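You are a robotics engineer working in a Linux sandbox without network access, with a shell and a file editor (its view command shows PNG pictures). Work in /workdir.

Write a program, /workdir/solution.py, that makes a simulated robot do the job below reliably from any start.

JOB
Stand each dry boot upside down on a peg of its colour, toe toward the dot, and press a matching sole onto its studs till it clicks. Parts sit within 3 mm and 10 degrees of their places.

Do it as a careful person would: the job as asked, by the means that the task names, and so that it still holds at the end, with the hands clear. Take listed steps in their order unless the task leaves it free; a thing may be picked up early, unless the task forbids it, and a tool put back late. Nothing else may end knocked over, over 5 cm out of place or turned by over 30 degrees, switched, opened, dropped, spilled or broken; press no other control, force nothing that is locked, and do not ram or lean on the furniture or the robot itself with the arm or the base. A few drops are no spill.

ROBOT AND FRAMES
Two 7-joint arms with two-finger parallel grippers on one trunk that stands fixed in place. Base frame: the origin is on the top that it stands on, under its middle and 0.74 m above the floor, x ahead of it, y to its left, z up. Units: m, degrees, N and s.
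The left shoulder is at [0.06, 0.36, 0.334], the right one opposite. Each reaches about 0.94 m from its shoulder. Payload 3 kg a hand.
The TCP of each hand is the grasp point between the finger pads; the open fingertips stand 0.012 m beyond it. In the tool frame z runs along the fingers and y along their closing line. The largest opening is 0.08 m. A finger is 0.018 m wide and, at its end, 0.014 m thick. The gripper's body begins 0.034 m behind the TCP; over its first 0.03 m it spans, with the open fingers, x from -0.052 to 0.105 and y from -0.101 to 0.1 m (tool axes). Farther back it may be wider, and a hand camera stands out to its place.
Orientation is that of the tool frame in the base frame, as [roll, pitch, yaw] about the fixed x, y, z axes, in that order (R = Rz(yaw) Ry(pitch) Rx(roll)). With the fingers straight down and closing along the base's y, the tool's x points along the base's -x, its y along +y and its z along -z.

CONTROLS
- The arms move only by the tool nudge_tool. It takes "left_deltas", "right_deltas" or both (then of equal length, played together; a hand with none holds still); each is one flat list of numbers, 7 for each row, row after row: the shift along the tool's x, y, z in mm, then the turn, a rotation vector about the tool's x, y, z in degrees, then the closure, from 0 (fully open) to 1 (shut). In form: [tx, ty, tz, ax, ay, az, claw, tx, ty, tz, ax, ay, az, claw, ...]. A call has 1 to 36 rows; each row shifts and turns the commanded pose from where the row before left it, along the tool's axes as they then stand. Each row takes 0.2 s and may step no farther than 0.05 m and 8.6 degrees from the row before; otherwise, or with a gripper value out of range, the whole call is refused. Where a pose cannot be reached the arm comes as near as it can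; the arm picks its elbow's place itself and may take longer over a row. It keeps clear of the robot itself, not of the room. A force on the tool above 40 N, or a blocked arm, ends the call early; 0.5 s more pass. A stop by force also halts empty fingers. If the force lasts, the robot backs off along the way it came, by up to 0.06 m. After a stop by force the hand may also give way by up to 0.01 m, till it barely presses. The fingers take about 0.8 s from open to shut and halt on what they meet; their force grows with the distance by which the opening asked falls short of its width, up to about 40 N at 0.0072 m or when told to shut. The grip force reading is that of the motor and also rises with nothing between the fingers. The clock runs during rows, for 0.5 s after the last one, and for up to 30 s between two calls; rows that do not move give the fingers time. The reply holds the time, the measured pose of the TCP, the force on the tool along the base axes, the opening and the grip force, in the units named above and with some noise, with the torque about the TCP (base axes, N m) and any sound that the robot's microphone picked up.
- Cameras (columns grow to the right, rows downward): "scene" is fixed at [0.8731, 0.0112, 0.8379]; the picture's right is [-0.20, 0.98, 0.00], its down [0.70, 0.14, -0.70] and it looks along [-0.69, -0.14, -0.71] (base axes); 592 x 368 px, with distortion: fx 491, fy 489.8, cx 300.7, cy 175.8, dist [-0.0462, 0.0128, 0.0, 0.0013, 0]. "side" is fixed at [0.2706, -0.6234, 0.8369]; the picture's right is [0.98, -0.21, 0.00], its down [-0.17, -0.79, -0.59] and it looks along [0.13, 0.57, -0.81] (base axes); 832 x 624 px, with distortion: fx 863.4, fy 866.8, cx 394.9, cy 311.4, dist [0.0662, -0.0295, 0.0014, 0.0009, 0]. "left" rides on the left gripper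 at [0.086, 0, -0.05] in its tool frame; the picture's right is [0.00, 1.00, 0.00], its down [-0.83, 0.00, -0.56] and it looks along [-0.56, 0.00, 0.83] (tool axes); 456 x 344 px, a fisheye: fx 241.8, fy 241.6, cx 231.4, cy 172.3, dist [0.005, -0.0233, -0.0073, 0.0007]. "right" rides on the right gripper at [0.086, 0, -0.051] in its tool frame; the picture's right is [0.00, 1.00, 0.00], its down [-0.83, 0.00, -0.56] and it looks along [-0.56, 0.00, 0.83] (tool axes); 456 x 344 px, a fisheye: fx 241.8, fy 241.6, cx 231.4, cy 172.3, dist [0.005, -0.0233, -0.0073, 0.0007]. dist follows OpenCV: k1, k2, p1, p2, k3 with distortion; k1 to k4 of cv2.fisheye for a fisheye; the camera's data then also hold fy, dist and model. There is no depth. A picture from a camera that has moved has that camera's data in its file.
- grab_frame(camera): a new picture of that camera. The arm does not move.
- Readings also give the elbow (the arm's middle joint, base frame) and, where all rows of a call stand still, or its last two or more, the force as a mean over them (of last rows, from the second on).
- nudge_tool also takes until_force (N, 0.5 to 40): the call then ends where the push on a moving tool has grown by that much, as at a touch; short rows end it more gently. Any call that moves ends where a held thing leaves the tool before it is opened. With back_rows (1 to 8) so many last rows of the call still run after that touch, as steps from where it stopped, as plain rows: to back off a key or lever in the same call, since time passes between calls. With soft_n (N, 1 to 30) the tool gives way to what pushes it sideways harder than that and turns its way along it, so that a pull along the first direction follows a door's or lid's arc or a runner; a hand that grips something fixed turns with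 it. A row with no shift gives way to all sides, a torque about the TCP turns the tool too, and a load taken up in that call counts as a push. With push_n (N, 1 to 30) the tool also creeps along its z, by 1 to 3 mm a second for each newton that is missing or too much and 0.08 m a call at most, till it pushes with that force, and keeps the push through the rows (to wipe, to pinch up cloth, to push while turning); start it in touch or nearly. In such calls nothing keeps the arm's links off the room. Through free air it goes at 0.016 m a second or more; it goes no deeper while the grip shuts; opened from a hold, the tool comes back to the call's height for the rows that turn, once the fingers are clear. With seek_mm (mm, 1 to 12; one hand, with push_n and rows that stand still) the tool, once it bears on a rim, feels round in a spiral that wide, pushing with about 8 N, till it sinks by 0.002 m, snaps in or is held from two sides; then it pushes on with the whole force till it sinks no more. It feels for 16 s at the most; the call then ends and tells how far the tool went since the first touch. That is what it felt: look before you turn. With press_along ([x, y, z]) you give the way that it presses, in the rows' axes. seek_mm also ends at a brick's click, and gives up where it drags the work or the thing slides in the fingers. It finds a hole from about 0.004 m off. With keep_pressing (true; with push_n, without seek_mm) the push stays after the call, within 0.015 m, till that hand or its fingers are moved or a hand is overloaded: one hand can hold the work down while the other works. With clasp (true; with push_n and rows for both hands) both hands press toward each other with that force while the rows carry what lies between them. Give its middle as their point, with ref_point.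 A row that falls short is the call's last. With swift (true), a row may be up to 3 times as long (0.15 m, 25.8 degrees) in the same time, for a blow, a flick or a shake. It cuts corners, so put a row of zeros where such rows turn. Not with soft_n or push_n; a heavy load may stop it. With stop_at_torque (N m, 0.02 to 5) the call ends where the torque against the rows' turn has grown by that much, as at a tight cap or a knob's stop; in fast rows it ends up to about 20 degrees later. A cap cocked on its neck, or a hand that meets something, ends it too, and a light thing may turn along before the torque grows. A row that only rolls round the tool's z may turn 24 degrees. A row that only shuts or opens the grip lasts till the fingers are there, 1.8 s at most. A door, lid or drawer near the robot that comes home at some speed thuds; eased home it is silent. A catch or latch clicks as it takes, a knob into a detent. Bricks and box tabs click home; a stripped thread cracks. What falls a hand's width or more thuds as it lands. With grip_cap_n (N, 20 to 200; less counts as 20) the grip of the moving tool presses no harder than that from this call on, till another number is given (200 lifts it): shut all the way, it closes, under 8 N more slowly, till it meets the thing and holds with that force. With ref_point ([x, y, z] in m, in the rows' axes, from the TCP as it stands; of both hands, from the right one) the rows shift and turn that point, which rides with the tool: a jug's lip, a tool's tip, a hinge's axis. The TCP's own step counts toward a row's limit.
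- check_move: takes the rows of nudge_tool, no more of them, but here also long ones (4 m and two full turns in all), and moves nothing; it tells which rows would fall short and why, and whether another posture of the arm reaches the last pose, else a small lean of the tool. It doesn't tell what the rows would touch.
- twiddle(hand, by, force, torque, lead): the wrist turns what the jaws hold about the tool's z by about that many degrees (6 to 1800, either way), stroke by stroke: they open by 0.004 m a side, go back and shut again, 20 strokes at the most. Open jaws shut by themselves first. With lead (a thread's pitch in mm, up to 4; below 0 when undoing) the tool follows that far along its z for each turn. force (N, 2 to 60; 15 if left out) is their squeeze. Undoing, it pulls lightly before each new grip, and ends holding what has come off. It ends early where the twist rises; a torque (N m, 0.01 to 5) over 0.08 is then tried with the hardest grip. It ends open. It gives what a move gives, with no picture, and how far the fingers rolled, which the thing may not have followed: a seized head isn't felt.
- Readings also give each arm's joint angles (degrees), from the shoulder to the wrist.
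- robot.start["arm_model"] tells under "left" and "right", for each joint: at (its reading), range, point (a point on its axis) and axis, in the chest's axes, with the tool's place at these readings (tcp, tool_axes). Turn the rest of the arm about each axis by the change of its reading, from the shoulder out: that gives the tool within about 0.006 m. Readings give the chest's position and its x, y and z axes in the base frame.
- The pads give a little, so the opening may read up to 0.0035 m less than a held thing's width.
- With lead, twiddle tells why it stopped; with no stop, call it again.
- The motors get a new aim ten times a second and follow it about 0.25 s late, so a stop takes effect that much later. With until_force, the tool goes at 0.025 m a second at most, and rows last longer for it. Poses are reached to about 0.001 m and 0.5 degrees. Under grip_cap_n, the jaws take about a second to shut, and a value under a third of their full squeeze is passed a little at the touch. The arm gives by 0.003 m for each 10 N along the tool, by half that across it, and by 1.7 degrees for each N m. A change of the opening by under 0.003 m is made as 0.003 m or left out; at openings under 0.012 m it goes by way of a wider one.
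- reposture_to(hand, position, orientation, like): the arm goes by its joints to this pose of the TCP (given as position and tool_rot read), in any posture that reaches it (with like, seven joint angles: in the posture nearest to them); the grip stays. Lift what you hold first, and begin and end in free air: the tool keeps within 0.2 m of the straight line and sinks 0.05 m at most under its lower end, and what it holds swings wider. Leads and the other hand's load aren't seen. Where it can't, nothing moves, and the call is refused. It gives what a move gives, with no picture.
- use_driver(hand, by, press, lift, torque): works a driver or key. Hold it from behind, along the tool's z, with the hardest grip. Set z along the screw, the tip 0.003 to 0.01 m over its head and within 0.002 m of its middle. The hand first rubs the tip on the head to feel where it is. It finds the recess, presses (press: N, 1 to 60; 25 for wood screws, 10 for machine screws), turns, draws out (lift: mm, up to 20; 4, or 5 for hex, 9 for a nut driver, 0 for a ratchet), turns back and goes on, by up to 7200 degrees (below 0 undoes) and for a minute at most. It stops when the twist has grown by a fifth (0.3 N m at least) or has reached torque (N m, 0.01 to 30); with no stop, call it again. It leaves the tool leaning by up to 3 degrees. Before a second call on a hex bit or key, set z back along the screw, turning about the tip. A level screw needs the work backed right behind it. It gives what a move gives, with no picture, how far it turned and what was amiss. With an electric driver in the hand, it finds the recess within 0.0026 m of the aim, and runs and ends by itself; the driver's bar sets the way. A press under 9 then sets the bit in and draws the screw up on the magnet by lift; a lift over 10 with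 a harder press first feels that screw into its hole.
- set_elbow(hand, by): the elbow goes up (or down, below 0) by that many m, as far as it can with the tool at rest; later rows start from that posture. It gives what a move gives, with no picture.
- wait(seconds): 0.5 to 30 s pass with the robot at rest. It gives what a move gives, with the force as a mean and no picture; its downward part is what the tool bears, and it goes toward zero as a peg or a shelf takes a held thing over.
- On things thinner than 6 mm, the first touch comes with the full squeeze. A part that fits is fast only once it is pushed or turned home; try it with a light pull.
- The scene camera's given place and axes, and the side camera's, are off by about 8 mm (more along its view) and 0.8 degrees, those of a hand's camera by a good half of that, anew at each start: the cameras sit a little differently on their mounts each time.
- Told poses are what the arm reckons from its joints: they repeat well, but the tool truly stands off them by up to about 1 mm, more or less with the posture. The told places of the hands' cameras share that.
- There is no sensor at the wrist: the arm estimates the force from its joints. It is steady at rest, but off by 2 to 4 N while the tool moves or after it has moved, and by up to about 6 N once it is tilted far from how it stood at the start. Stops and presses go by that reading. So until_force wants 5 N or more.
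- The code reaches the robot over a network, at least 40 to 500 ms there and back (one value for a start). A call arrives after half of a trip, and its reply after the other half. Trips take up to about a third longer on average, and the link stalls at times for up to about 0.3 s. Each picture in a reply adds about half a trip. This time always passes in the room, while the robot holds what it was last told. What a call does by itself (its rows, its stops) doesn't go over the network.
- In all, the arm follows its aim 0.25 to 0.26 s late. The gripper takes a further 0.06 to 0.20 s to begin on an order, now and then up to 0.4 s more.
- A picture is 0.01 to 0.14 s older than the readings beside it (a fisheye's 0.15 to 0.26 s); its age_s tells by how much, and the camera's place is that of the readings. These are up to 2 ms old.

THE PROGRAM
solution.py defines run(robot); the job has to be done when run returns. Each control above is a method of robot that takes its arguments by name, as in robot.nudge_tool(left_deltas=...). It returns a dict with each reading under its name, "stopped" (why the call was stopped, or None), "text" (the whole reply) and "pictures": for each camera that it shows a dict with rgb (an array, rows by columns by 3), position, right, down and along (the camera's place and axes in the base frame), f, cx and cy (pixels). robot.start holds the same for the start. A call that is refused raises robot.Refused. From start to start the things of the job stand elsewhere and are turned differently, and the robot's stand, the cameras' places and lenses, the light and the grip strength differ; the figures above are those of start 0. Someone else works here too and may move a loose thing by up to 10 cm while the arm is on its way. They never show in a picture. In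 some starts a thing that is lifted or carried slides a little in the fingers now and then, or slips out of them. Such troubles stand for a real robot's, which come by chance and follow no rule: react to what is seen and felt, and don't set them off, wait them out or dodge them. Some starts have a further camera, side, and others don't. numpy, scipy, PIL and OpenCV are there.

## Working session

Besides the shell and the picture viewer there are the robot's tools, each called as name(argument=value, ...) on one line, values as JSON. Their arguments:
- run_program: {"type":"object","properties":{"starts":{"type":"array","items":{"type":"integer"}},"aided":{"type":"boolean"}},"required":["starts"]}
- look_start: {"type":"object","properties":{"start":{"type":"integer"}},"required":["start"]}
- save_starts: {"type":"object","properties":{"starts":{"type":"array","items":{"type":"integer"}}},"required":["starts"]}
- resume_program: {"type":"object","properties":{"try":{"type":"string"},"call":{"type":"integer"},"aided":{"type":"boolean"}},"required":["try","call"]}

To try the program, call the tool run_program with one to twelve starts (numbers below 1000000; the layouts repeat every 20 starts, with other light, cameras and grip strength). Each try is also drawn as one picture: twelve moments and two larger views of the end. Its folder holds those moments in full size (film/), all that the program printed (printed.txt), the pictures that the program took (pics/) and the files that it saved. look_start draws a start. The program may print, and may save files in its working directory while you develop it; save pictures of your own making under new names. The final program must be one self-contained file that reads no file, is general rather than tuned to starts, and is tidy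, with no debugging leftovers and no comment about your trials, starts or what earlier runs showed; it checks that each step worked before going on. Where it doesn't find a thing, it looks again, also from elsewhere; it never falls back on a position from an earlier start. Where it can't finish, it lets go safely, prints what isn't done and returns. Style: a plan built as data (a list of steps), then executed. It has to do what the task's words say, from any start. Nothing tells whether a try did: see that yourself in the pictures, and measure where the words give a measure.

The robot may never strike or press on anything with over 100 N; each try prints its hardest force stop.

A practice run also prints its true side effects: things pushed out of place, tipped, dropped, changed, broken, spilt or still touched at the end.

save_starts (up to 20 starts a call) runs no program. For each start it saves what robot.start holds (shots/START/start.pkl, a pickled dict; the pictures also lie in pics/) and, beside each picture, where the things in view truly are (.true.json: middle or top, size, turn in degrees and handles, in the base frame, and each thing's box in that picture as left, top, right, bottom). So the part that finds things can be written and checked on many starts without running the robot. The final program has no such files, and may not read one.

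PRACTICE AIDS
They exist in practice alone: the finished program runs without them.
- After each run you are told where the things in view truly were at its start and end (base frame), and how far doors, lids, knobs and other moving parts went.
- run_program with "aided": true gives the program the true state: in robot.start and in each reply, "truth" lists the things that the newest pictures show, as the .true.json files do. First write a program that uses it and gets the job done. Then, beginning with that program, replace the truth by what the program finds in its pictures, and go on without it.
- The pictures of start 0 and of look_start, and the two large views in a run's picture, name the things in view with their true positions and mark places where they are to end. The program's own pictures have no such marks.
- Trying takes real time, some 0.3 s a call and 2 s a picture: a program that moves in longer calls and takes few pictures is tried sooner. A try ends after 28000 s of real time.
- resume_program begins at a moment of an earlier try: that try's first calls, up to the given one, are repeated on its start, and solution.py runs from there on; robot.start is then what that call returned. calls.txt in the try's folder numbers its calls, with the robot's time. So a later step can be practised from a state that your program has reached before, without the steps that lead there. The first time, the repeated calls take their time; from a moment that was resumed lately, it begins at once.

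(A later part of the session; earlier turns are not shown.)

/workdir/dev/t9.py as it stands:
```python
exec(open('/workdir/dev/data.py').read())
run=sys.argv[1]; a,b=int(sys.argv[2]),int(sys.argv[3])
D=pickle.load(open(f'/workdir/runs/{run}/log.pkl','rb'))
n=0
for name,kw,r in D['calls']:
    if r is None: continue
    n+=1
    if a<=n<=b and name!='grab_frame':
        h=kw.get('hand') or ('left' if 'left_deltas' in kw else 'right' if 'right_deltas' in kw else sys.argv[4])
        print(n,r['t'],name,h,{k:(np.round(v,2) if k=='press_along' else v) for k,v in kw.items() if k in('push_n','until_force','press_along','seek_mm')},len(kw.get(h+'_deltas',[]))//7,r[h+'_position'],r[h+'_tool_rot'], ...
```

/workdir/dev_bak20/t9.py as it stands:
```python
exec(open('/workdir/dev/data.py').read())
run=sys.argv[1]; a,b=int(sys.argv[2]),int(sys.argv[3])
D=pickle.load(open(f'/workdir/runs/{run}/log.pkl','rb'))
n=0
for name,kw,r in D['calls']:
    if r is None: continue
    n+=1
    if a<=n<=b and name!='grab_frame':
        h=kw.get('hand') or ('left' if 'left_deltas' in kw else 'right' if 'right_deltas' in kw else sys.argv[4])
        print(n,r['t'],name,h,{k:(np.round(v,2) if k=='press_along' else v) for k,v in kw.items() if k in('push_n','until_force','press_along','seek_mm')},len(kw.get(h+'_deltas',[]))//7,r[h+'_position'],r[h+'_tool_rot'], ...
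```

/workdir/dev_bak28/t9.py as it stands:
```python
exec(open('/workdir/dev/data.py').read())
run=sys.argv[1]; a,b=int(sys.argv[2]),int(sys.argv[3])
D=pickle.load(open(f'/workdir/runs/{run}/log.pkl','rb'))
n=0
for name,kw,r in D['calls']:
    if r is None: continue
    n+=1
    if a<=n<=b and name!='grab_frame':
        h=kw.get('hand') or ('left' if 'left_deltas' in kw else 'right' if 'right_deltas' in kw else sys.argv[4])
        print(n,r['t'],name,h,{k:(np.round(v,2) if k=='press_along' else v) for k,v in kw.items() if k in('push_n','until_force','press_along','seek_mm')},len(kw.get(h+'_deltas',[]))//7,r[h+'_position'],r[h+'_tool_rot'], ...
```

```bash
cd /workdir; grep -B7 -A6 "call 529" runs/025_start2043/trace.txt | cut -c1-200; python3 dev/t9.py 025_start2043 523 533 right | cut -c1-210; ls runs/032_start4089/pics
```

```text
  927 105 turned 0.61
  941 106 hold right brown sole 0.96 [ 0.14  0.06  0.2  -0.33 -0.4  -0.17]
  948 108 hold right brown sole 0.93 [ 1.2 -0.   1.2 -0.3  0.5 -0.2]
  948 108 SLID 0.92 [ 2.3  0.   0.4 -0.3 -0.  -0.3]
  948 108 marks [0.   0.57 0.3  0.   0.32 0.23 0.21 0.2 ] [-0.11  -0.346  0.036] -0.4
  948 108 in place pink boot 0.6 [-0.3 -0.8 -0.2 -1.1 -0.5  0.8]
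  948 108 studs [-3.  -0.2] [14.8  0. ]
   @ 958.0 call 529 nudge_tool stopped in row 4 (right hand): the force on the tool passed its limit at 40 N (the readings are from after the stop); the commanded pose is now the measured one None
  958 108 touch [-0.   0.4  1.5] [-0.6, 0.6, -1.7]
  960 108 push 19 True [ 1.7  0.7 -2.4] [1.9, -2.1, 12.4]
  970 110 marks [0.   0.59 0.39 0.   0.32 0.3  0.23 0.18] [-0.704  0.438 -0.178] -0.7
  970 110 in place brown sole 0.68 [ 0.8  2.3  0.6 -2.2  3.7  5.8]
  983 112 plan black sole 0.91 [0.109 0.099 0.004] [0. 0. 1.] ('right', 243, 0, (False, 1))
  996 113 pick 1 0.96 0.96 0.81 [ 0.7   0.21  0.3   0.    0.   -0.24]
523 950.2 nudge_tool right {'until_force': 12} 3 [0.2192, 0.117, 0.1067] [179.6, -0.3, 178.1] [-1.5, -1.2, -0.3] [0.25, -0.06, -0.13] 0.0194 [72.5, 15.5, -0.9, 137.1, 1.4, 27.1, 72.2] 
524 951.5 nudge_tool right {'until_force': 12} 2 [0.2187, 0.118, 0.1008] [179.8, 0.4, 178.6] [-0.9, -0.2, -0.8] [0.04, -0.14, 0.02] 0.0194 [73.1, 16.5, -1.3, 136.9, 0.2, 26.3, 73.0] 
525 952.7 nudge_tool right {'until_force': 12} 2 [0.2187, 0.118, 0.1007] [179.6, -0.3, 178.6] [-0.1, 0.0, -1.1] [-0.11, 0.13, -0.17] 0.0194 [72.4, 16.5, -0.7, 136.9, 1.4, 26.4, 71.8] 
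526 954.0 nudge_tool right {'until_force': 12} 2 [0.2196, 0.117, 0.1007] [-179.9, 0.0, 178.1] [-0.9, 0.0, 0.1] [0.06, -0.15, -0.18] 0.0194 [72.8, 16.5, -1.2, 136.8, 0.8, 26.8, 72.9] 
527 955.2 nudge_tool right {'until_force': 12} 2 [0.2188, 0.118, 0.1008] [179.4, 0.1, 178.6] [-0.5, 0.4, 0.0] [0.05, -0.04, -0.07] 0.0194 [72.7, 16.4, -1.0, 137.2, 0.8, 25.8, 72.4] 
528 956.4 nudge_tool right {'until_force': 12} 2 [0.2189, 0.1181, 0.1007] [179.4, 0.1, 178.6] [-0.5, 0.4, 0.0] [0.06, -0.05, -0.07] 0.0194 [72.7, 16.4, -1.0, 137.2, 0.8, 25.8, 72.4] 
529 958.0 nudge_tool right {'push_n': 7} 8 [0.219, 0.118, 0.0953] [179.3, 0.1, 178.6] [-0.6, 0.6, -1.7] [-0.16, 0.06, -0.07] 0.0197 [72.6, 17.2, -0.9, 137.0, 0.9, 25.0, 72.3] stopped in row 4 (right hand): the 
530 960.4 nudge_tool right {'push_n': 13} 8 [0.2207, 0.1183, 0.0914] [179.2, 0.3, 178.6] [1.9, -2.1, 12.4] [-0.13, 0.07, -0.06] 0.0197 [72.6, 17.9, -1.1, 136.9, 0.6, 24.4, 72.5] 
531 961.9 nudge_tool right {} 3 [0.2204, 0.1179, 0.0915] [179.6, 0.5, 179.8] [3.7, 2.0, 6.2] [-0.07, -0.18, -0.07] 0.0197 [72.6, 17.9, -1.0, 136.8, -0.1, 24.8, 71.9] 
532 963.5 nudge_tool right {} 1 [0.2204, 0.1178, 0.0915] [179.7, 0.5, 179.8] [-1.1, 0.1, -0.5] [-0.07, -0.07, -0.06] 0.0269 [72.6, 17.9, -1.1, 136.8, -0.2, 24.8, 71.9] 
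533 965.8 nudge_tool right {} 7 [0.2191, 0.1163, 0.1335] [-179.9, -0.2, 179.9] [-0.9, -1.0, -0.2] [0.12, 0.05, 0.02] 0.0269 [71.9, 11.8, -0.4, 137.0, 0.5, 31.4, 71.3] 
452_left.json
452_left.png
453_scene.json
453_scene.png
454_side.json
454_side.png
```

```bash
cd /workdir; ls; ls dev | head -100; wc -l dev/p*.py; cat dev/build.sh
```

```text
__pycache__
dev
dev_bak20
dev_bak23
dev_bak28
pics
runs
shots
solution.py
start0
a1.py
a2.py
a3.py
a4.py
a5.py
a6.py
a7.py
a8.py
b1.py
b2.py
b3.py
b4.py
b5.py
bak
bench.py
bound.pkl
build.sh
c1.py
c2.py
c3.py
c4.py
c5.py
c6.py
cal10.pkl
cal5.pkl
cases20.pkl
corr3.npy
corr5.pkl
data.py
devrun.py
e1.py
e2.py
e3.py
e4.py
e5.py
e6.py
e7.py
f1.py
f2.py
f3.py
fake.py
final.py
final_028.py
holds.pkl
lib0.py
lib1.py
lib2.py
m5.py
mont.py
o19.txt
o19b.txt
old_p3.py
old_p4.py
p0_head.py
p10_job.py
p1_geom.py
p2_arm.py
p3_see.py
p4_fit.py
p5_room.py
p6_hand.py
p7_find.py
p8_parts.py
p9_grip.py
pose_black0.pkl
pose_black1.pkl
pose_blue0.pkl
pose_blue1.pkl
pose_brown0.pkl
pose_brown1.pkl
pose_pink0.pkl
pose_pink1.pkl
r1.py
r2.py
r3.py
r4.py
rep.pkl
shapes.pkl
spy.py
sub.py
t1.py
t10.py
t11.py
t12.py
t13.py
t14.py
t15.py
t16.py
t17.py
t18.py
t19.py
t2.py
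t20.py
t21.py
t22.py
t23.py
t24.py
t25.py
t26.py
t27.py
     7 dev/p0_head.py
   576 dev/p10_job.py
   105 dev/p1_geom.py
   126 dev/p2_arm.py
   155 dev/p3_see.py
   158 dev/p4_fit.py
   282 dev/p5_room.py
   213 dev/p6_hand.py
   139 dev/p7_find.py
   135 dev/p8_parts.py
   219 dev/p9_grip.py
  2115 total
cd /workdir/dev; cat p1_geom.py p2_arm.py p3_see.py p4_fit.py p5_room.py p6_hand.py p7_find.py p8_parts.py p9_grip.py p10_job.py spy.py devrun.py > ../solution.py; python3 -m pyflakes ../solution.py 2>/dev/null; python3 -c "exec(open('/workdir/solution.py').read())"
```

```bash
cd /workdir; cat dev/p10_job.py
```

```text
# ---------------------------------------------------------------- looking

# Viewpoints of the left hand, mirrored for the right: x, y, azimuth, elevation over the table;
# azimuth, elevation, distance round the block.
OVER_THE_TABLE = ((0.42, 0.25, 130, 70), (0.20, 0.25, 180, 50), (0.25, 0.04, 180, 60), (0.25, 0.0, 70, 65))
ALL_ROUND = ((180, 62, 0.2), (120, 86, 0.17), (70, 64, 0.18), (0, 88, 0.16), (0, 62, 0.19), (-60, 75, 0.17))
FROM_THE_FRONT = ((180, 58, 0.22), (140, 62, 0.22), (90, 80, 0.22))


def overview(cell):
    """Pictures of the whole table from both hands, each time from other places."""
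    swing, views = (0, 40, -40)[cell.overviews % 3], []
    cell.overviews += 1
    for hand in cell.hands:
        if not hand.part and hand.opening < 0.07:
            hand.open(WIDEST)
        for x, y, azimuth, elevation in OVER_THE_TABLE:
            target = np.array([x, y * hand.side, 0])
            views += hand.view([viewpoint(target, 0.34, (azimuth + swing + more) * -hand.side, elevation)
                                for more in (0, 25, -25, 50, -50)])
    return views


def block_views(hand, ways):
    middle = hand.cell.room.block[:3, 3]
    return [view for azimuth, elevation, distance in ways for view in hand.view(
        [viewpoint(middle, distance + back, (azimuth + more) * -hand.side, elevation)
         for back in (0, 0.05) for more in (0, 20, -20, 40, -40)])]


def set_up(cell):
    """Find the mat and the block, fit each camera's mount on the block's marks, and find the parts."""
    room = cell.room
    room.block = None
    views = overview(cell)
    for hand in cell.hands:
        balance(hand.camera, [view for view in views if view.camera is hand.camera])
    room.mat, guesses = find_mat(views), rough_blocks(views)
    room.block, blocks = guesses[0], []
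    for hand in cell.hands[::-1]:
        close, fits = block_views(hand, ALL_ROUND), []
        for guess in guesses:
            hand.camera.mount = hand.camera.told_mount
            block, shares = fit_marks(guess, close, camera=hand.camera)
            fits.append((shares.mean(), block, hand.camera.mount))
        share, block, hand.camera.mount = max(fits, key=lambda option: option[0])
        TRACE("cal", hand.name, len(close), round(share, 2), block[:3, 3] * 1000)
        if share < 0.6 or len(close) < 4:
            raise Trouble(f"the {hand.name} camera did not see the block's marks well")
        guesses, room.colours = [block], peg_colours(block, close)
        blocks.append(block)
        views += close
    room.block = frame(blocks[1][:3, :3], np.r_[(blocks[0][:2, 3] + blocks[1][:2, 3]) / 2, BLOCK_TOP])
    room.mat = find_mat(views)
    take_stock(room, views)


def track_block(room, views):
    """Follow the block by the marks that no part hides; tells how well each of them was seen."""
    block, shares = fit_marks(room.block, [view.without(room.at_pegs()) for view in views], yaw_spread=2.0)
    TRACE("marks", shares.round(2), (block[:3, 3] - room.block[:3, 3]) * 1000, round(heading(block[:3, 0]), 1))
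    if shares.sum() > 0.8:
        room.move_block(block)
    return shares


def measure(room, part, views):
    """Measure a part at its peg; tells whether it was seen there."""
    place, peg, spread = room.place_for(part.kind, part.peg), room.peg(part.peg), (2, 2, 2, 4, 4, 6)
    pose, quality = fit(part.kind, place, spread, views)
    if quality < SURE:
        starts = [peg @ frame(turn(Z, yaw)) @ inverse(peg) @ place for yaw in range(-60, 61, 15) if yaw]
        pose, quality = rather(best_of(fit(part.kind, start, spread, views) for start in starts), (pose, quality))
    TRACE("in place", part.kind.name, round(quality, 2), untwist(inverse(place) @ pose) * [1000, 1000, 1000, 57.3, 57.3, 57.3])
    seen = quality > 0.35 and room.peg_under(Part(part.kind, pose)) == part.peg
    if seen:
        part.pose = pose
    return seen


def is_in_place(room, part, views):
    return measure(room, part, views) and room.sits_well(part)


def find_block_again(cell):
    """Search the table for the block, and measure the parts on it; a boot that has left its peg is loose again."""
    room = cell.room
    views = overview(cell)
    guesses = sorted(rough_blocks(views), key=lambda guess: gap(guess, room.block)[1])
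    room.move_block(guesses[0])
    close = block_views(min(cell.hands, key=lambda hand: bool(hand.part)), FROM_THE_FRONT)
    block, shares = max((fit_marks(guess, close) for guess in guesses), key=lambda option: option[1].sum())
    TRACE("block again", shares, block[:3, 3] * 1000)
    if shares.sum() < 1.5:
        raise Moved("the block's marks were not seen")
    room.move_block(block)
    room.mat = find_mat(views + close)
    for part in room.tops():
        if not measure(room, part, close) and part.kind.is_boot:
            room.parts.remove(part)
    take_stock(room, views + close)


def inspect(cell, place):
    """Two close pictures of a place from different sides, by the hand that gets at it best."""
    def sight(pose):
        return unit(carry(pose, CAMERA_IN_TOOL) - place)

    poses = [viewpoint(place, distance, azimuth, elevation)
             for distance in (0.15, 0.2, 0.25) for elevation in (60, 78, 45, 100) for azimuth in range(0, 360, 30)]
    poses, views = [pose for pose in poses if cell.room.is_open(place, carry(pose, CAMERA_IN_TOOL))], []
    for _ in range(4):
        options = [(hand.best_view(poses, dislike=0.7), hand) for hand in cell.hands]
        options = [option for option in options if option[0]]
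        if not options:
            break
        (_, taken, _), hand = max(options, key=lambda option: option[0][0])
        if hand.opening < 0.02:
            hand.open(0.04)
        views += hand.view([taken])
        if len(nearest_views(views, cell.room, place)) > 1:
            break
        poses = [pose for pose in poses if sight(pose) @ sight(taken) < math.cos(math.radians(22))]
    return views


def locate(cell, kind):
    """A loose part of a kind, just seen from close by; those that were tried in vain come last."""
    room = cell.room

    def is_near(part, places, distance=NEAR):
        return sum(np.linalg.norm(part.middle - place) < distance for place in places)

    def promise(part):
        return part.quality - np.linalg.norm(part.middle - room.mat[:3, 3]) - 0.3 * is_near(part, cell.tried, 0.02)

    for search in range(4):
        if search:
            take_stock(room, overview(cell))
        visited, enough = [], (0.55 if kind.is_boot else 0.68) - 0.05 * search
        for _ in range(4):
            guess = max((part for part in room.loose(kind) if not is_near(part, visited)), key=promise, default=None)
            if guess is None:
                break
            visited.append(guess.middle)
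            take_stock(room, inspect(cell, guess.middle), guess)
            there = [part for part in room.loose(kind) if is_near(part, visited[-1:])]
            there.sort(key=lambda part: -part.quality)
            room.parts = [part for part in room.parts if part not in there[1:] or part.quality > enough]
            if there and there[0].quality > enough:
                cell.tried.append(there[0].middle)
                return there[0]
            TRACE("not at", kind.name, guess.middle, there and round(there[0].quality, 2))
    raise Missing(f"no loose {kind.name} was found")


# ---------------------------------------------------------------- taking up, handing over, putting down


def pick_up(pick, part):
    """Take a last look at a part, grip it and lift it."""
    hand, grip, kind, room = pick.hand, pick.grip, part.kind, pick.hand.cell.room
    hand.other.park()
    hand.open(grip.width + 2 * PLAY)
    tool = part.pose @ grip.pose
    top = hand.planner().follow([above(tool)], pick.joints)
    views = hand.view([above(tool)], pick.joints) if top and np.abs(top[1][0] - pick.joints).max() < 60 else []
    hand.go(backed(tool, 0.04), pick.joints)
    views.append(hand.look())
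    flat = not kind.is_boot and part.pose[2, 2] > 0.9999
    spread = spread_at_rest(part.pose, 2, 0.7, 0.1 if flat else 2, 4)
    pose, quality = fit(kind, part.pose, spread, views)
    latest, plain = fit(kind, pose, spread, views[-1:])
    stays = gap(pose, latest)[0] < 0.002 and (plain > SURE or standing_out(kind, pose, views[-1:]) > 0.15)
    TRACE("pick", len(views), round(quality, 2), round(plain, 2), round(standing_out(kind, pose, views[-1:]), 2), untwist(inverse(part.pose) @ pose) * [1000, 1000, 1000, 57.3, 57.3, 57.3])
    if quality < 0.4 or not stays or gap(pose, part.pose)[0] > 0.005:
        hand.shunned.append(tool)
        raise Trouble(f"the {kind.name} does not lie as it did")
    part.pose, tool = pose, pose @ grip.pose
    turned, better = (pose, 0) if kind.is_boot else fit(kind, likes(kind, pose)[3], spread, views)
    TRACE("turned", round(better, 2))
    if better > quality + 0.03:
        part.pose, grip = turned, grip._replace(pose=inverse(turned) @ tool)
    sunk = np.clip(0.0008 - hand.planner(skip=[part]).hand_clearance(tool), 0, 0.0015)
    hand.settle(backed(tool, 0.012), 0.001)
    hand.settle(shifted(tool, sunk * Z), 0.0005, 0.006)
    hand.take(part, grip)
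    hand.move(shifted(hand.pose, 0.06 * Z), 0.012)
    view = hand.look()
    if kind.is_boot and room.peg_under(part) is not None and track_block(room, [view]).sum() < 0.8:
        lower(hand, tool)
        let_go(hand)
        raise Moved(f"the block came up with the {kind.name}")
    check_hold(hand, view)


def check_hold(hand, view):
    """See how the part lies in the fingers, and take note if it has slid; a part that has slid far is a trouble."""
    kind, before = hand.part.kind, view.tool @ hand.hold
    across, closing = hand.hold[:2, :3] ** 2
    spread = np.r_[2 - 1.7 * closing, 1.5 + 4.5 * closing]
    pose, quality = fit(kind, before, spread, [view])
    TRACE("hold", hand.name, kind.name, round(quality, 2), untwist(inverse(before) @ pose) * [1000, 1000, 1000, 57.3, 57.3, 57.3])
    if quality > SURE and np.all(np.less(gap(before, pose), (0.0017, 3.5) if kind.is_boot else (0.0007, 1.2))):
        return
    if kind.is_boot:
        pose, quality = fit(kind, pose, spread, [view])
    else:
        pose, quality = fit(kind, before, np.r_[0.4 + 5 * across, spread[3:]], [view], 0.006)
    if quality < (SURE if kind.is_boot else 0.7):
        starts = [view.tool @ frame(turn(Y, tilt)) @ hand.hold for tilt in (0, 12, -12, 25, -25)]
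        tilted = best_of(fit(kind, start, 2.5 * spread, [view], 0.007) for start in starts)[0]
        pose, quality = rather(fit(kind, tilted, spread, [view]), (pose, quality))
    TRACE("SLID", round(quality, 2), untwist(inverse(before) @ pose) * [1000, 1000, 1000, 57.3, 57.3, 57.3])
    if quality > LIKELY:
        hand.hold = inverse(view.tool) @ pose
    if quality < 0.4 or np.any(np.greater(gap(hand.hold, inverse(hand.grip.pose)), (0.0065, 12))):
        raise Trouble(f"the {kind.name} has slid in the {hand.name} hand")


def hand_over(giver):
    """Pass the held part to the other hand, which takes it by its final grip."""
    taker, part = giver.other, giver.part
    kind, grip = part.kind, final_grip(part.kind)
    meeting = plan_meeting(giver, kind, giver.hold, giver.grip_width)
    if not meeting:
        raise Trouble("no place was found to hand the part over")
    pose, giver_joints, taker_joints = meeting
    giver.go(pose @ inverse(giver.hold), giver_joints)
    taker.open(grip.width + 3 * PLAY)
    check_hold(giver, giver.look())
    part.pose = giver.pose @ giver.hold
    views, planner = [], taker.planner()
    for tool in (above(part.pose @ grip.pose, 0.07), backed(part.pose @ grip.pose, 0.05)):
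        reached = planner.follow([tool], taker_joints, pull=3)
        if reached:
            taker.go(tool, reached[1][0])
            views.append(taker.look())
    before = part.pose  # TRACE
    part.pose, quality = fit(kind, part.pose, (3, 3, 3, 5, 5, 5), views)
    TRACE("meet", len(views), round(quality, 2), untwist(inverse(before) @ part.pose) * [1000, 1000, 1000, 57.3, 57.3, 57.3], before[:3, 3])
    if quality < 0.38 or not reached:
        raise Trouble(f"the {kind.name} was not seen well in the {giver.name} hand")
    taker.settle(backed(part.pose @ grip.pose, 0.02), 0.001)
    taker.settle(part.pose @ grip.pose, 0.0006, 0.006)
    taker.take(part, grip)
    giver.release()
    giver.move(backed(giver.pose, 0.06), 0.012)
    check_hold(taker, taker.look())


def put_down(hand, pegs=()):
    """Lay the held part on a free place of the mat; a place at which it touches too early counts as taken."""
    kind, tries = hand.part.kind, 3
    hand.other.park()
    while True:
        plans = (plan_put_down(hand, kind, hand.hold, hand.grip_width, pegs, lean) for lean in (0, 12, 25, 40))
        found = next(filter(None, plans), None)
        if not found:
            raise Trouble(f"no place was found for the {kind.name}")
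        (tool, joints), tries = found, tries - 1
        hand.go(shifted(tool, 0.06 * Z), joints)
        lower(hand, tool)
        TRACE("put down", kind.name, tool[:3, 3], (hand.pose - tool)[:3, 3] * 1000)
        if hand.pose[2, 3] < tool[2, 3] + 0.005 or not tries:
            return let_go(hand)
        hand.move(shifted(tool, 0.06 * Z), 0.012)
        hand.cell.room.parts.append(Part(kind, tool @ hand.hold, 0))


def lower(hand, tool):
    """Lower the hand to a pose, or till it touches."""
    if not hand.move(shifted(tool, 0.008 * Z), 0.005, until_force=8):
        hand.move(tool, 0.002, until_force=6)


def let_go(hand):
    hand.cell.room.parts.append(hand.release())
    hand.move(backed(hand.pose, 0.04), 0.012)


def draw_out(drag, part):
    """Press a fingertip on a sole and draw it along the table."""
    hand, rows = drag.hand, math.ceil(np.linalg.norm(drag.shift) / 0.004)
    pressing = dict(push_n=7, press_along=(-drag.tool[2, :3]).tolist())
    hand.other.park()
    hand.shut(200)
    hand.go(backed(drag.tool, 0.04), drag.joints)
    hand.settle(shifted(drag.tool, 0.008 * Z), 0.001, 0.006)
    if not hand.order(STILL, **pressing):
        hand.order([np.r_[1000 * drag.shift @ drag.tool[:3, :3] / rows, 0, 0, 0]] * rows, until_force=20, **pressing)
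    if hand.pose[2, 3] > drag.tool[2, 3] - 0.004:
        part.pose = shifted(part.pose, (hand.pose - drag.tool)[:3, 3] * [1, 1, 0])
    hand.move(shifted(hand.pose, 0.04 * Z), 0.008)


def bring_out(cell, part, pegs, least):
    """Lay a part that lies awkwardly onto the mat, or first draw it out of a place where no grip has some merit."""
    raised = (Part(part.kind, shifted(part.pose, lift * Z)) for lift in (0, 0.0008, 0.0015))
    pick = next((pick for like in raised for pick in plan_picks(cell.hands, like, all_grips(part.kind), 3, part)
                 if plan_put_down(pick.hand, part.kind, inverse(pick.grip.pose), pick.grip.width)), None)
    drag = None if pick and pick.merit > least else plan_drag(cell, part, pick.merit + 8 if pick else 0)
    TRACE("bring out", pick and (pick.hand.name, round(pick.merit), round(pick.grip.cost), pick.grip.width), drag and (drag.hand.name, round(drag.merit), drag.shift))
    if drag:
        draw_out(drag, part)
    elif pick:
        pick_up(pick, part)
        put_down(pick.hand, pegs)
    else:
        raise Trouble(f"neither hand gets at the {part.kind.name}")


def fetch(cell, kind, pegs):
    """Get a loose part into a hand that can bring it to one of the pegs; returns that hand and peg."""
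    if any(hand.part for hand in cell.hands):
        raise Trouble("a hand is not free")
    for attempt in range(6):
        part = locate(cell, kind)
        if kind.is_boot and cell.room.peg_under(part) in pegs:
            part.peg = cell.room.peg_under(part)
            raise Trouble(f"a {kind.name} has dropped onto a peg of its colour")
        plan = plan_fetch(cell, part, pegs, FAIR_MERIT if attempt < 3 else 0)
        TRACE("plan", kind.name, round(part.quality, 2), part.middle, part.pose[2, :3], plan and (plan[0].hand.name, round(plan[0].merit), round(plan[0].grip.cost), plan[1:]))
        if not plan:
            bring_out(cell, part, pegs, FAIR_MERIT - 5 - 40 * attempt)
            continue
        pick, handed, peg = plan
        hand = pick.hand.other if handed else pick.hand
        pick_up(pick, part)
        if handed:
            hand_over(pick.hand)
        if kind.is_boot or not handed and np.allclose(hand.grip.pose, final_grip(kind).pose):
            return hand, peg
        put_down(hand, pegs)
    raise Trouble(f"the {kind.name} could not be brought into a good grip")


# ---------------------------------------------------------------- the job's steps

STILL = [np.zeros(6)] * 8


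def views_at_peg(hand, place, height):
    """Pictures from right over a peg and from the pose at which the held part hovers over its place."""
    hover = shifted(place, height * Z) @ inverse(hand.hold)
    reached = hand.planner_alone().follow([hover, shifted(hover, -0.01 * Z)], hand.joints, pull=0.05)
    if not reached:
        raise NoWay(f"the {hand.name} hand does not get to the peg")
    hand.other.park()
    views = hand.view([above(hover, 0), above(hover, 0.03)], reached[1][0])
    hand.go(hover, reached[1][0])
    views.append(hand.look())
    check_hold(hand, views[-1])
    return views


def lower_onto_peg(hand, peg):
    """Lower the held boot over a peg; tells whether the peg went into it."""
    room, kind = hand.cell.room, hand.part.kind
    views = views_at_peg(hand, room.place_for(kind, peg), 0.06)
    if track_block(room, views)[peg::4].sum() < 0.8:
        raise Moved("the block is not where it was")
    place = room.place_for(kind, peg)
    seat, entry = place @ inverse(hand.hold), PEG_TOP + kind.height - place[2, 3]
    hand.settle(shifted(seat, (entry + 0.005) * Z), 0.0004)
    hand.move(shifted(seat, -0.004 * Z), 0.002, until_force=6)
    TRACE("boot down", ((hand.pose[:3, 3] - seat[:3, 3]) * 1000), hand.reading("contact_force"))
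    feeling = {}
    for _ in range(4):
        height = hand.pose[2, 3]
        if height > seat[2, 3] + 0.004:
            hand.order(STILL, push_n=8, **feeling)
            TRACE("BOOT PUSH", feeling, ((hand.pose[:3, 3] - seat[:3, 3]) * 1000), hand.reading("contact_force"))
            feeling = {"seek_mm": 4} if hand.pose[2, 3] > height - 0.002 and not feeling else {}
    if hand.pose[2, 3] < seat[2, 3] + entry - 0.006:
        hand.move(shifted(hand.pose, 0.001 * Z))
        return True
    hand.move(shifted(hand.pose, 0.04 * Z), 0.006)
    return False


def leave_peg(hand, peg):
    """Let go of a part that sits at its peg, draw the hand back, and tell whether the part is in its place."""
    room, part = hand.cell.room, hand.release(0.0035)
    part.peg = peg
    room.parts.append(part)
    hand.move(shifted(hand.pose, 0.045 * Z), 0.008)
    views = [hand.look()] + hand.view([above(hand.pose, 0.01)], hand.joints)
    track_block(room, views)
    return is_in_place(room, part, views)


def stand_boot(cell, colour, count):
    """See to it that so many boots of a colour stand on their pegs."""
    room, kind = cell.room, BOOT_FOR[colour]
    while len(room.mounted(kind)) < count:
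        free = [peg for peg in range(4) if room.colours[peg] == colour and peg not in room.mounted(kind)]
        hand, peg = fetch(cell, kind, free)
        if not any(lower_onto_peg(hand, peg) for _ in range(3)):
            raise Trouble(f"the {kind.name} does not go onto its peg")
        if not leave_peg(hand, peg):
            raise Moved(f"the {kind.name} does not stand on its peg")


def find_studs(boot, view):
    """The middles of a standing boot's two studs, from a picture taken over them; None if they are not seen."""
    likeness, studs = 1 - view.likeness(boot.kind.colour), []
    for x in boot.kind.joints:
        centre = carry(boot.pose, [x, 0, -STUD / 2])
        for reach in (0.002, 0.001):
            rim = view.on_level(view.disc_edges(likeness, centre, 0.002, reach), centre[2])
            if len(rim) < 14:
                return None
            circle = least_squares(lambda c: np.linalg.norm(1000 * (rim - centre)[:, :2] - c[:2], axis=1) - c[2],
                                   [0, 0, 2], loss="cauchy", f_scale=0.2).x
            centre = centre + np.r_[circle[:2], 0] / 1000
        studs.append(centre)
    TRACE("studs", *(carry(inverse(boot.pose), studs)[:, :2] * 1000))
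    span = np.linalg.norm(studs[1] - studs[0]) - np.ptp(boot.kind.joints)
    return studs if abs(span) < 0.001 else None


def set_on_studs(hand, boot):
    """Set the held sole on a boot's studs and press; tells whether it clicked."""
    cell, room, kind = hand.cell, hand.cell.room, hand.part.kind
    place = room.place_for(kind, boot.peg)
    views = views_at_peg(hand, place, 0.035)
    track_block(room, views)
    if not is_in_place(room, boot, views):
        raise Moved(f"the {boot.kind.name} is not where it was")
    studs = find_studs(boot, views[0]) or carry(boot.pose, np.outer(boot.kind.joints, X) - STUD / 2 * Z)
    rot = turn(Z, heading(studs[1] - studs[0]))
    middle = np.r_[np.mean(studs, 0)[:2], place[2, 3]]
    seat = frame(rot, middle - rot @ (kind.joints.mean() * X)) @ inverse(hand.hold)

    def on_top():
        return hand.pose[2, 3] > seat[2, 3] + 0.8 * STUD

    hand.settle(shifted(seat, (STUD + 0.008) * Z), 0.001)
    hand.settle(shifted(seat, (STUD + 0.002) * Z), 0.00025)
    cell.clicked = False
    hand.order(STILL, push_n=7)
    TRACE("touch", ((hand.pose[:3, 3] - seat[:3, 3]) * 1000), hand.reading("contact_force"))
    if on_top():
        hand.order(STILL, push_n=12, seek_mm=3)
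        TRACE("SEEK", ((hand.pose[:3, 3] - seat[:3, 3]) * 1000), hand.reading("contact_force"))
    for force in (13, 19, 25, 30, 30):
        if cell.clicked or on_top():
            break
        hand.order(STILL, push_n=force)
    TRACE("push", force, cell.clicked, ((hand.pose[:3, 3] - seat[:3, 3]) * 1000), hand.reading("contact_force"))
    if not cell.clicked:
        hand.move(shifted(seat, 0.035 * Z), 0.005)
    return cell.clicked


def press_sole(cell, colour, count):
    """See to it that so many boots of a colour have their soles."""
    room, kind = cell.room, SOLE_FOR[colour]
    stand_boot(cell, colour, count)
    while len(room.mounted(kind)) < count:
        boots = room.mounted(BOOT_FOR[colour])
        hand, peg = fetch(cell, kind, [peg for peg in boots if peg not in room.mounted(kind)])
        if not any(set_on_studs(hand, boots[peg]) for _ in range(3)):
            raise Trouble(f"the {kind.name} does not click onto its boot")
        hand.move(shifted(room.place_for(kind, peg), 0.0005 * Z) @ inverse(hand.hold), 0.002)
        leave_peg(hand, peg)


def set_right(cell, part):
    """If a hand gets at a part that sits askew at its peg, turn it to its place there and press it down."""
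    room, grip = cell.room, final_grip(part.kind)
    boot, place = room.mounted(BOOT_FOR[room.colours[part.peg]])[part.peg], room.place_for(part.kind, part.peg)
    path = [between(part.pose, shifted(place, 0.001 * Z), share) for share in np.linspace(0, 1, 4)]
    for _, hand, _, joints in plan_picks(cell.hands, part, [grip], beside=boot):
        if hand.planner_alone(hand_outline(grip.width), [part, boot]).follow(path @ grip.pose, joints, pull=3):
            break
    else:
        return
    TRACE("SET RIGHT", part.kind.name, part.peg, hand.name)
    hand.other.park()
    hand.open(grip.width + 2 * PLAY)
    hand.go(backed(part.pose @ grip.pose, 0.04), joints)
    hand.settle(part.pose @ grip.pose, 0.0005, 0.006)
    hand.take(part, grip)
    for pose in path[1:]:
        hand.move(pose @ inverse(hand.hold), 0.002, until_force=12)
    hand.order(STILL, push_n=10 if part is boot else 25)
    hand.move(shifted(place, 0.0005 * Z) @ inverse(hand.hold), 0.002, until_force=8)
    boot.pose = room.place_for(boot.kind, boot.peg)
    leave_peg(hand, part.peg)


def check_work(cell):
    """Look the finished boots over."""
    room = cell.room
    views = block_views(cell.hands[0], FROM_THE_FRONT)
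    if len(views) < 2:
        views += block_views(cell.hands[1], FROM_THE_FRONT)
    if track_block(room, views).sum() < 0.8:
        raise Moved("the block is not where it was")
    off = [part for part in room.tops() if not is_in_place(room, part, views)]
    if off:
        raise Trouble("not in place: " + ", ".join(part.kind.name for part in off))


def clear_hands(cell):
    """Lay down what the hands hold, and bring both arms out of the way."""
    with contextlib.suppress(Trouble):
        recover(cell)
    for hand in cell.hands:
        if hand.part:
            lower(hand, shifted(hand.pose, -hand.part.kind.lowest(hand.pose @ hand.hold) * Z))
            let_go(hand)
    for hand in cell.hands:
        hand.park()


def recover(cell, moved=False):
    """Draw the hands back, find the block if it was moved, lay down what is held and set right what is askew."""
    for hand in cell.hands:
        here, behind = hand.planner().hand_clearance(np.array([hand.pose, backed(hand.pose, 0.04)]))
        if here < min(0.015, behind):
            hand.move(backed(hand.pose, 0.04), 0.008)
    if moved:
        find_block_again(cell)
    for hand in cell.hands:
        if hand.part:
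            put_down(hand)
    for part in cell.room.tops():
        if not cell.room.sits_well(part):
            set_right(cell, part)


Step = collections.namedtuple("Step", "name action arguments")

SET_UP = Step("find the block and the parts", set_up, ())
PLAN = [Step(f"stand {colour} boot {count} on its peg", stand_boot, (colour, count))
        for colour in ("pink", "blue") for count in (1, 2)]
PLAN += [Step(f"press a sole onto {colour} boot {count}", press_sole, (colour, count))
         for colour in ("pink", "blue") for count in (1, 2)]
PLAN += [Step("check the work", check_work, ()), Step("clear the hands", clear_hands, ())]
SETBACKS = Trouble, ValueError, cv2.error


def carry_out(cell, step):
    """Try a step a few times, making ready again after each trouble; tells whether it got done."""
    for hand in cell.hands:
        hand.shunned.clear()
    for _ in range(5):
        try:
            step.action(cell, *step.arguments)
            return True
        except SETBACKS as trouble:
            print(f"{step.name}: {trouble}")
            if isinstance(trouble, Missing):
                break
            moved = isinstance(trouble, Moved)
        try:
            recover(cell, moved)
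        except SETBACKS as trouble:
            print(f"while making ready again: {trouble}")
    return False


def run(robot):
    cell = Cell(robot)
    undone = [SET_UP] + PLAN
    if carry_out(cell, SET_UP):
        for _ in range(2):
            undone = [step for step in PLAN if not carry_out(cell, step)]
            if not undone:
                break
    print("not done: " + "; ".join(step.name for step in undone) if undone else "all done")
```

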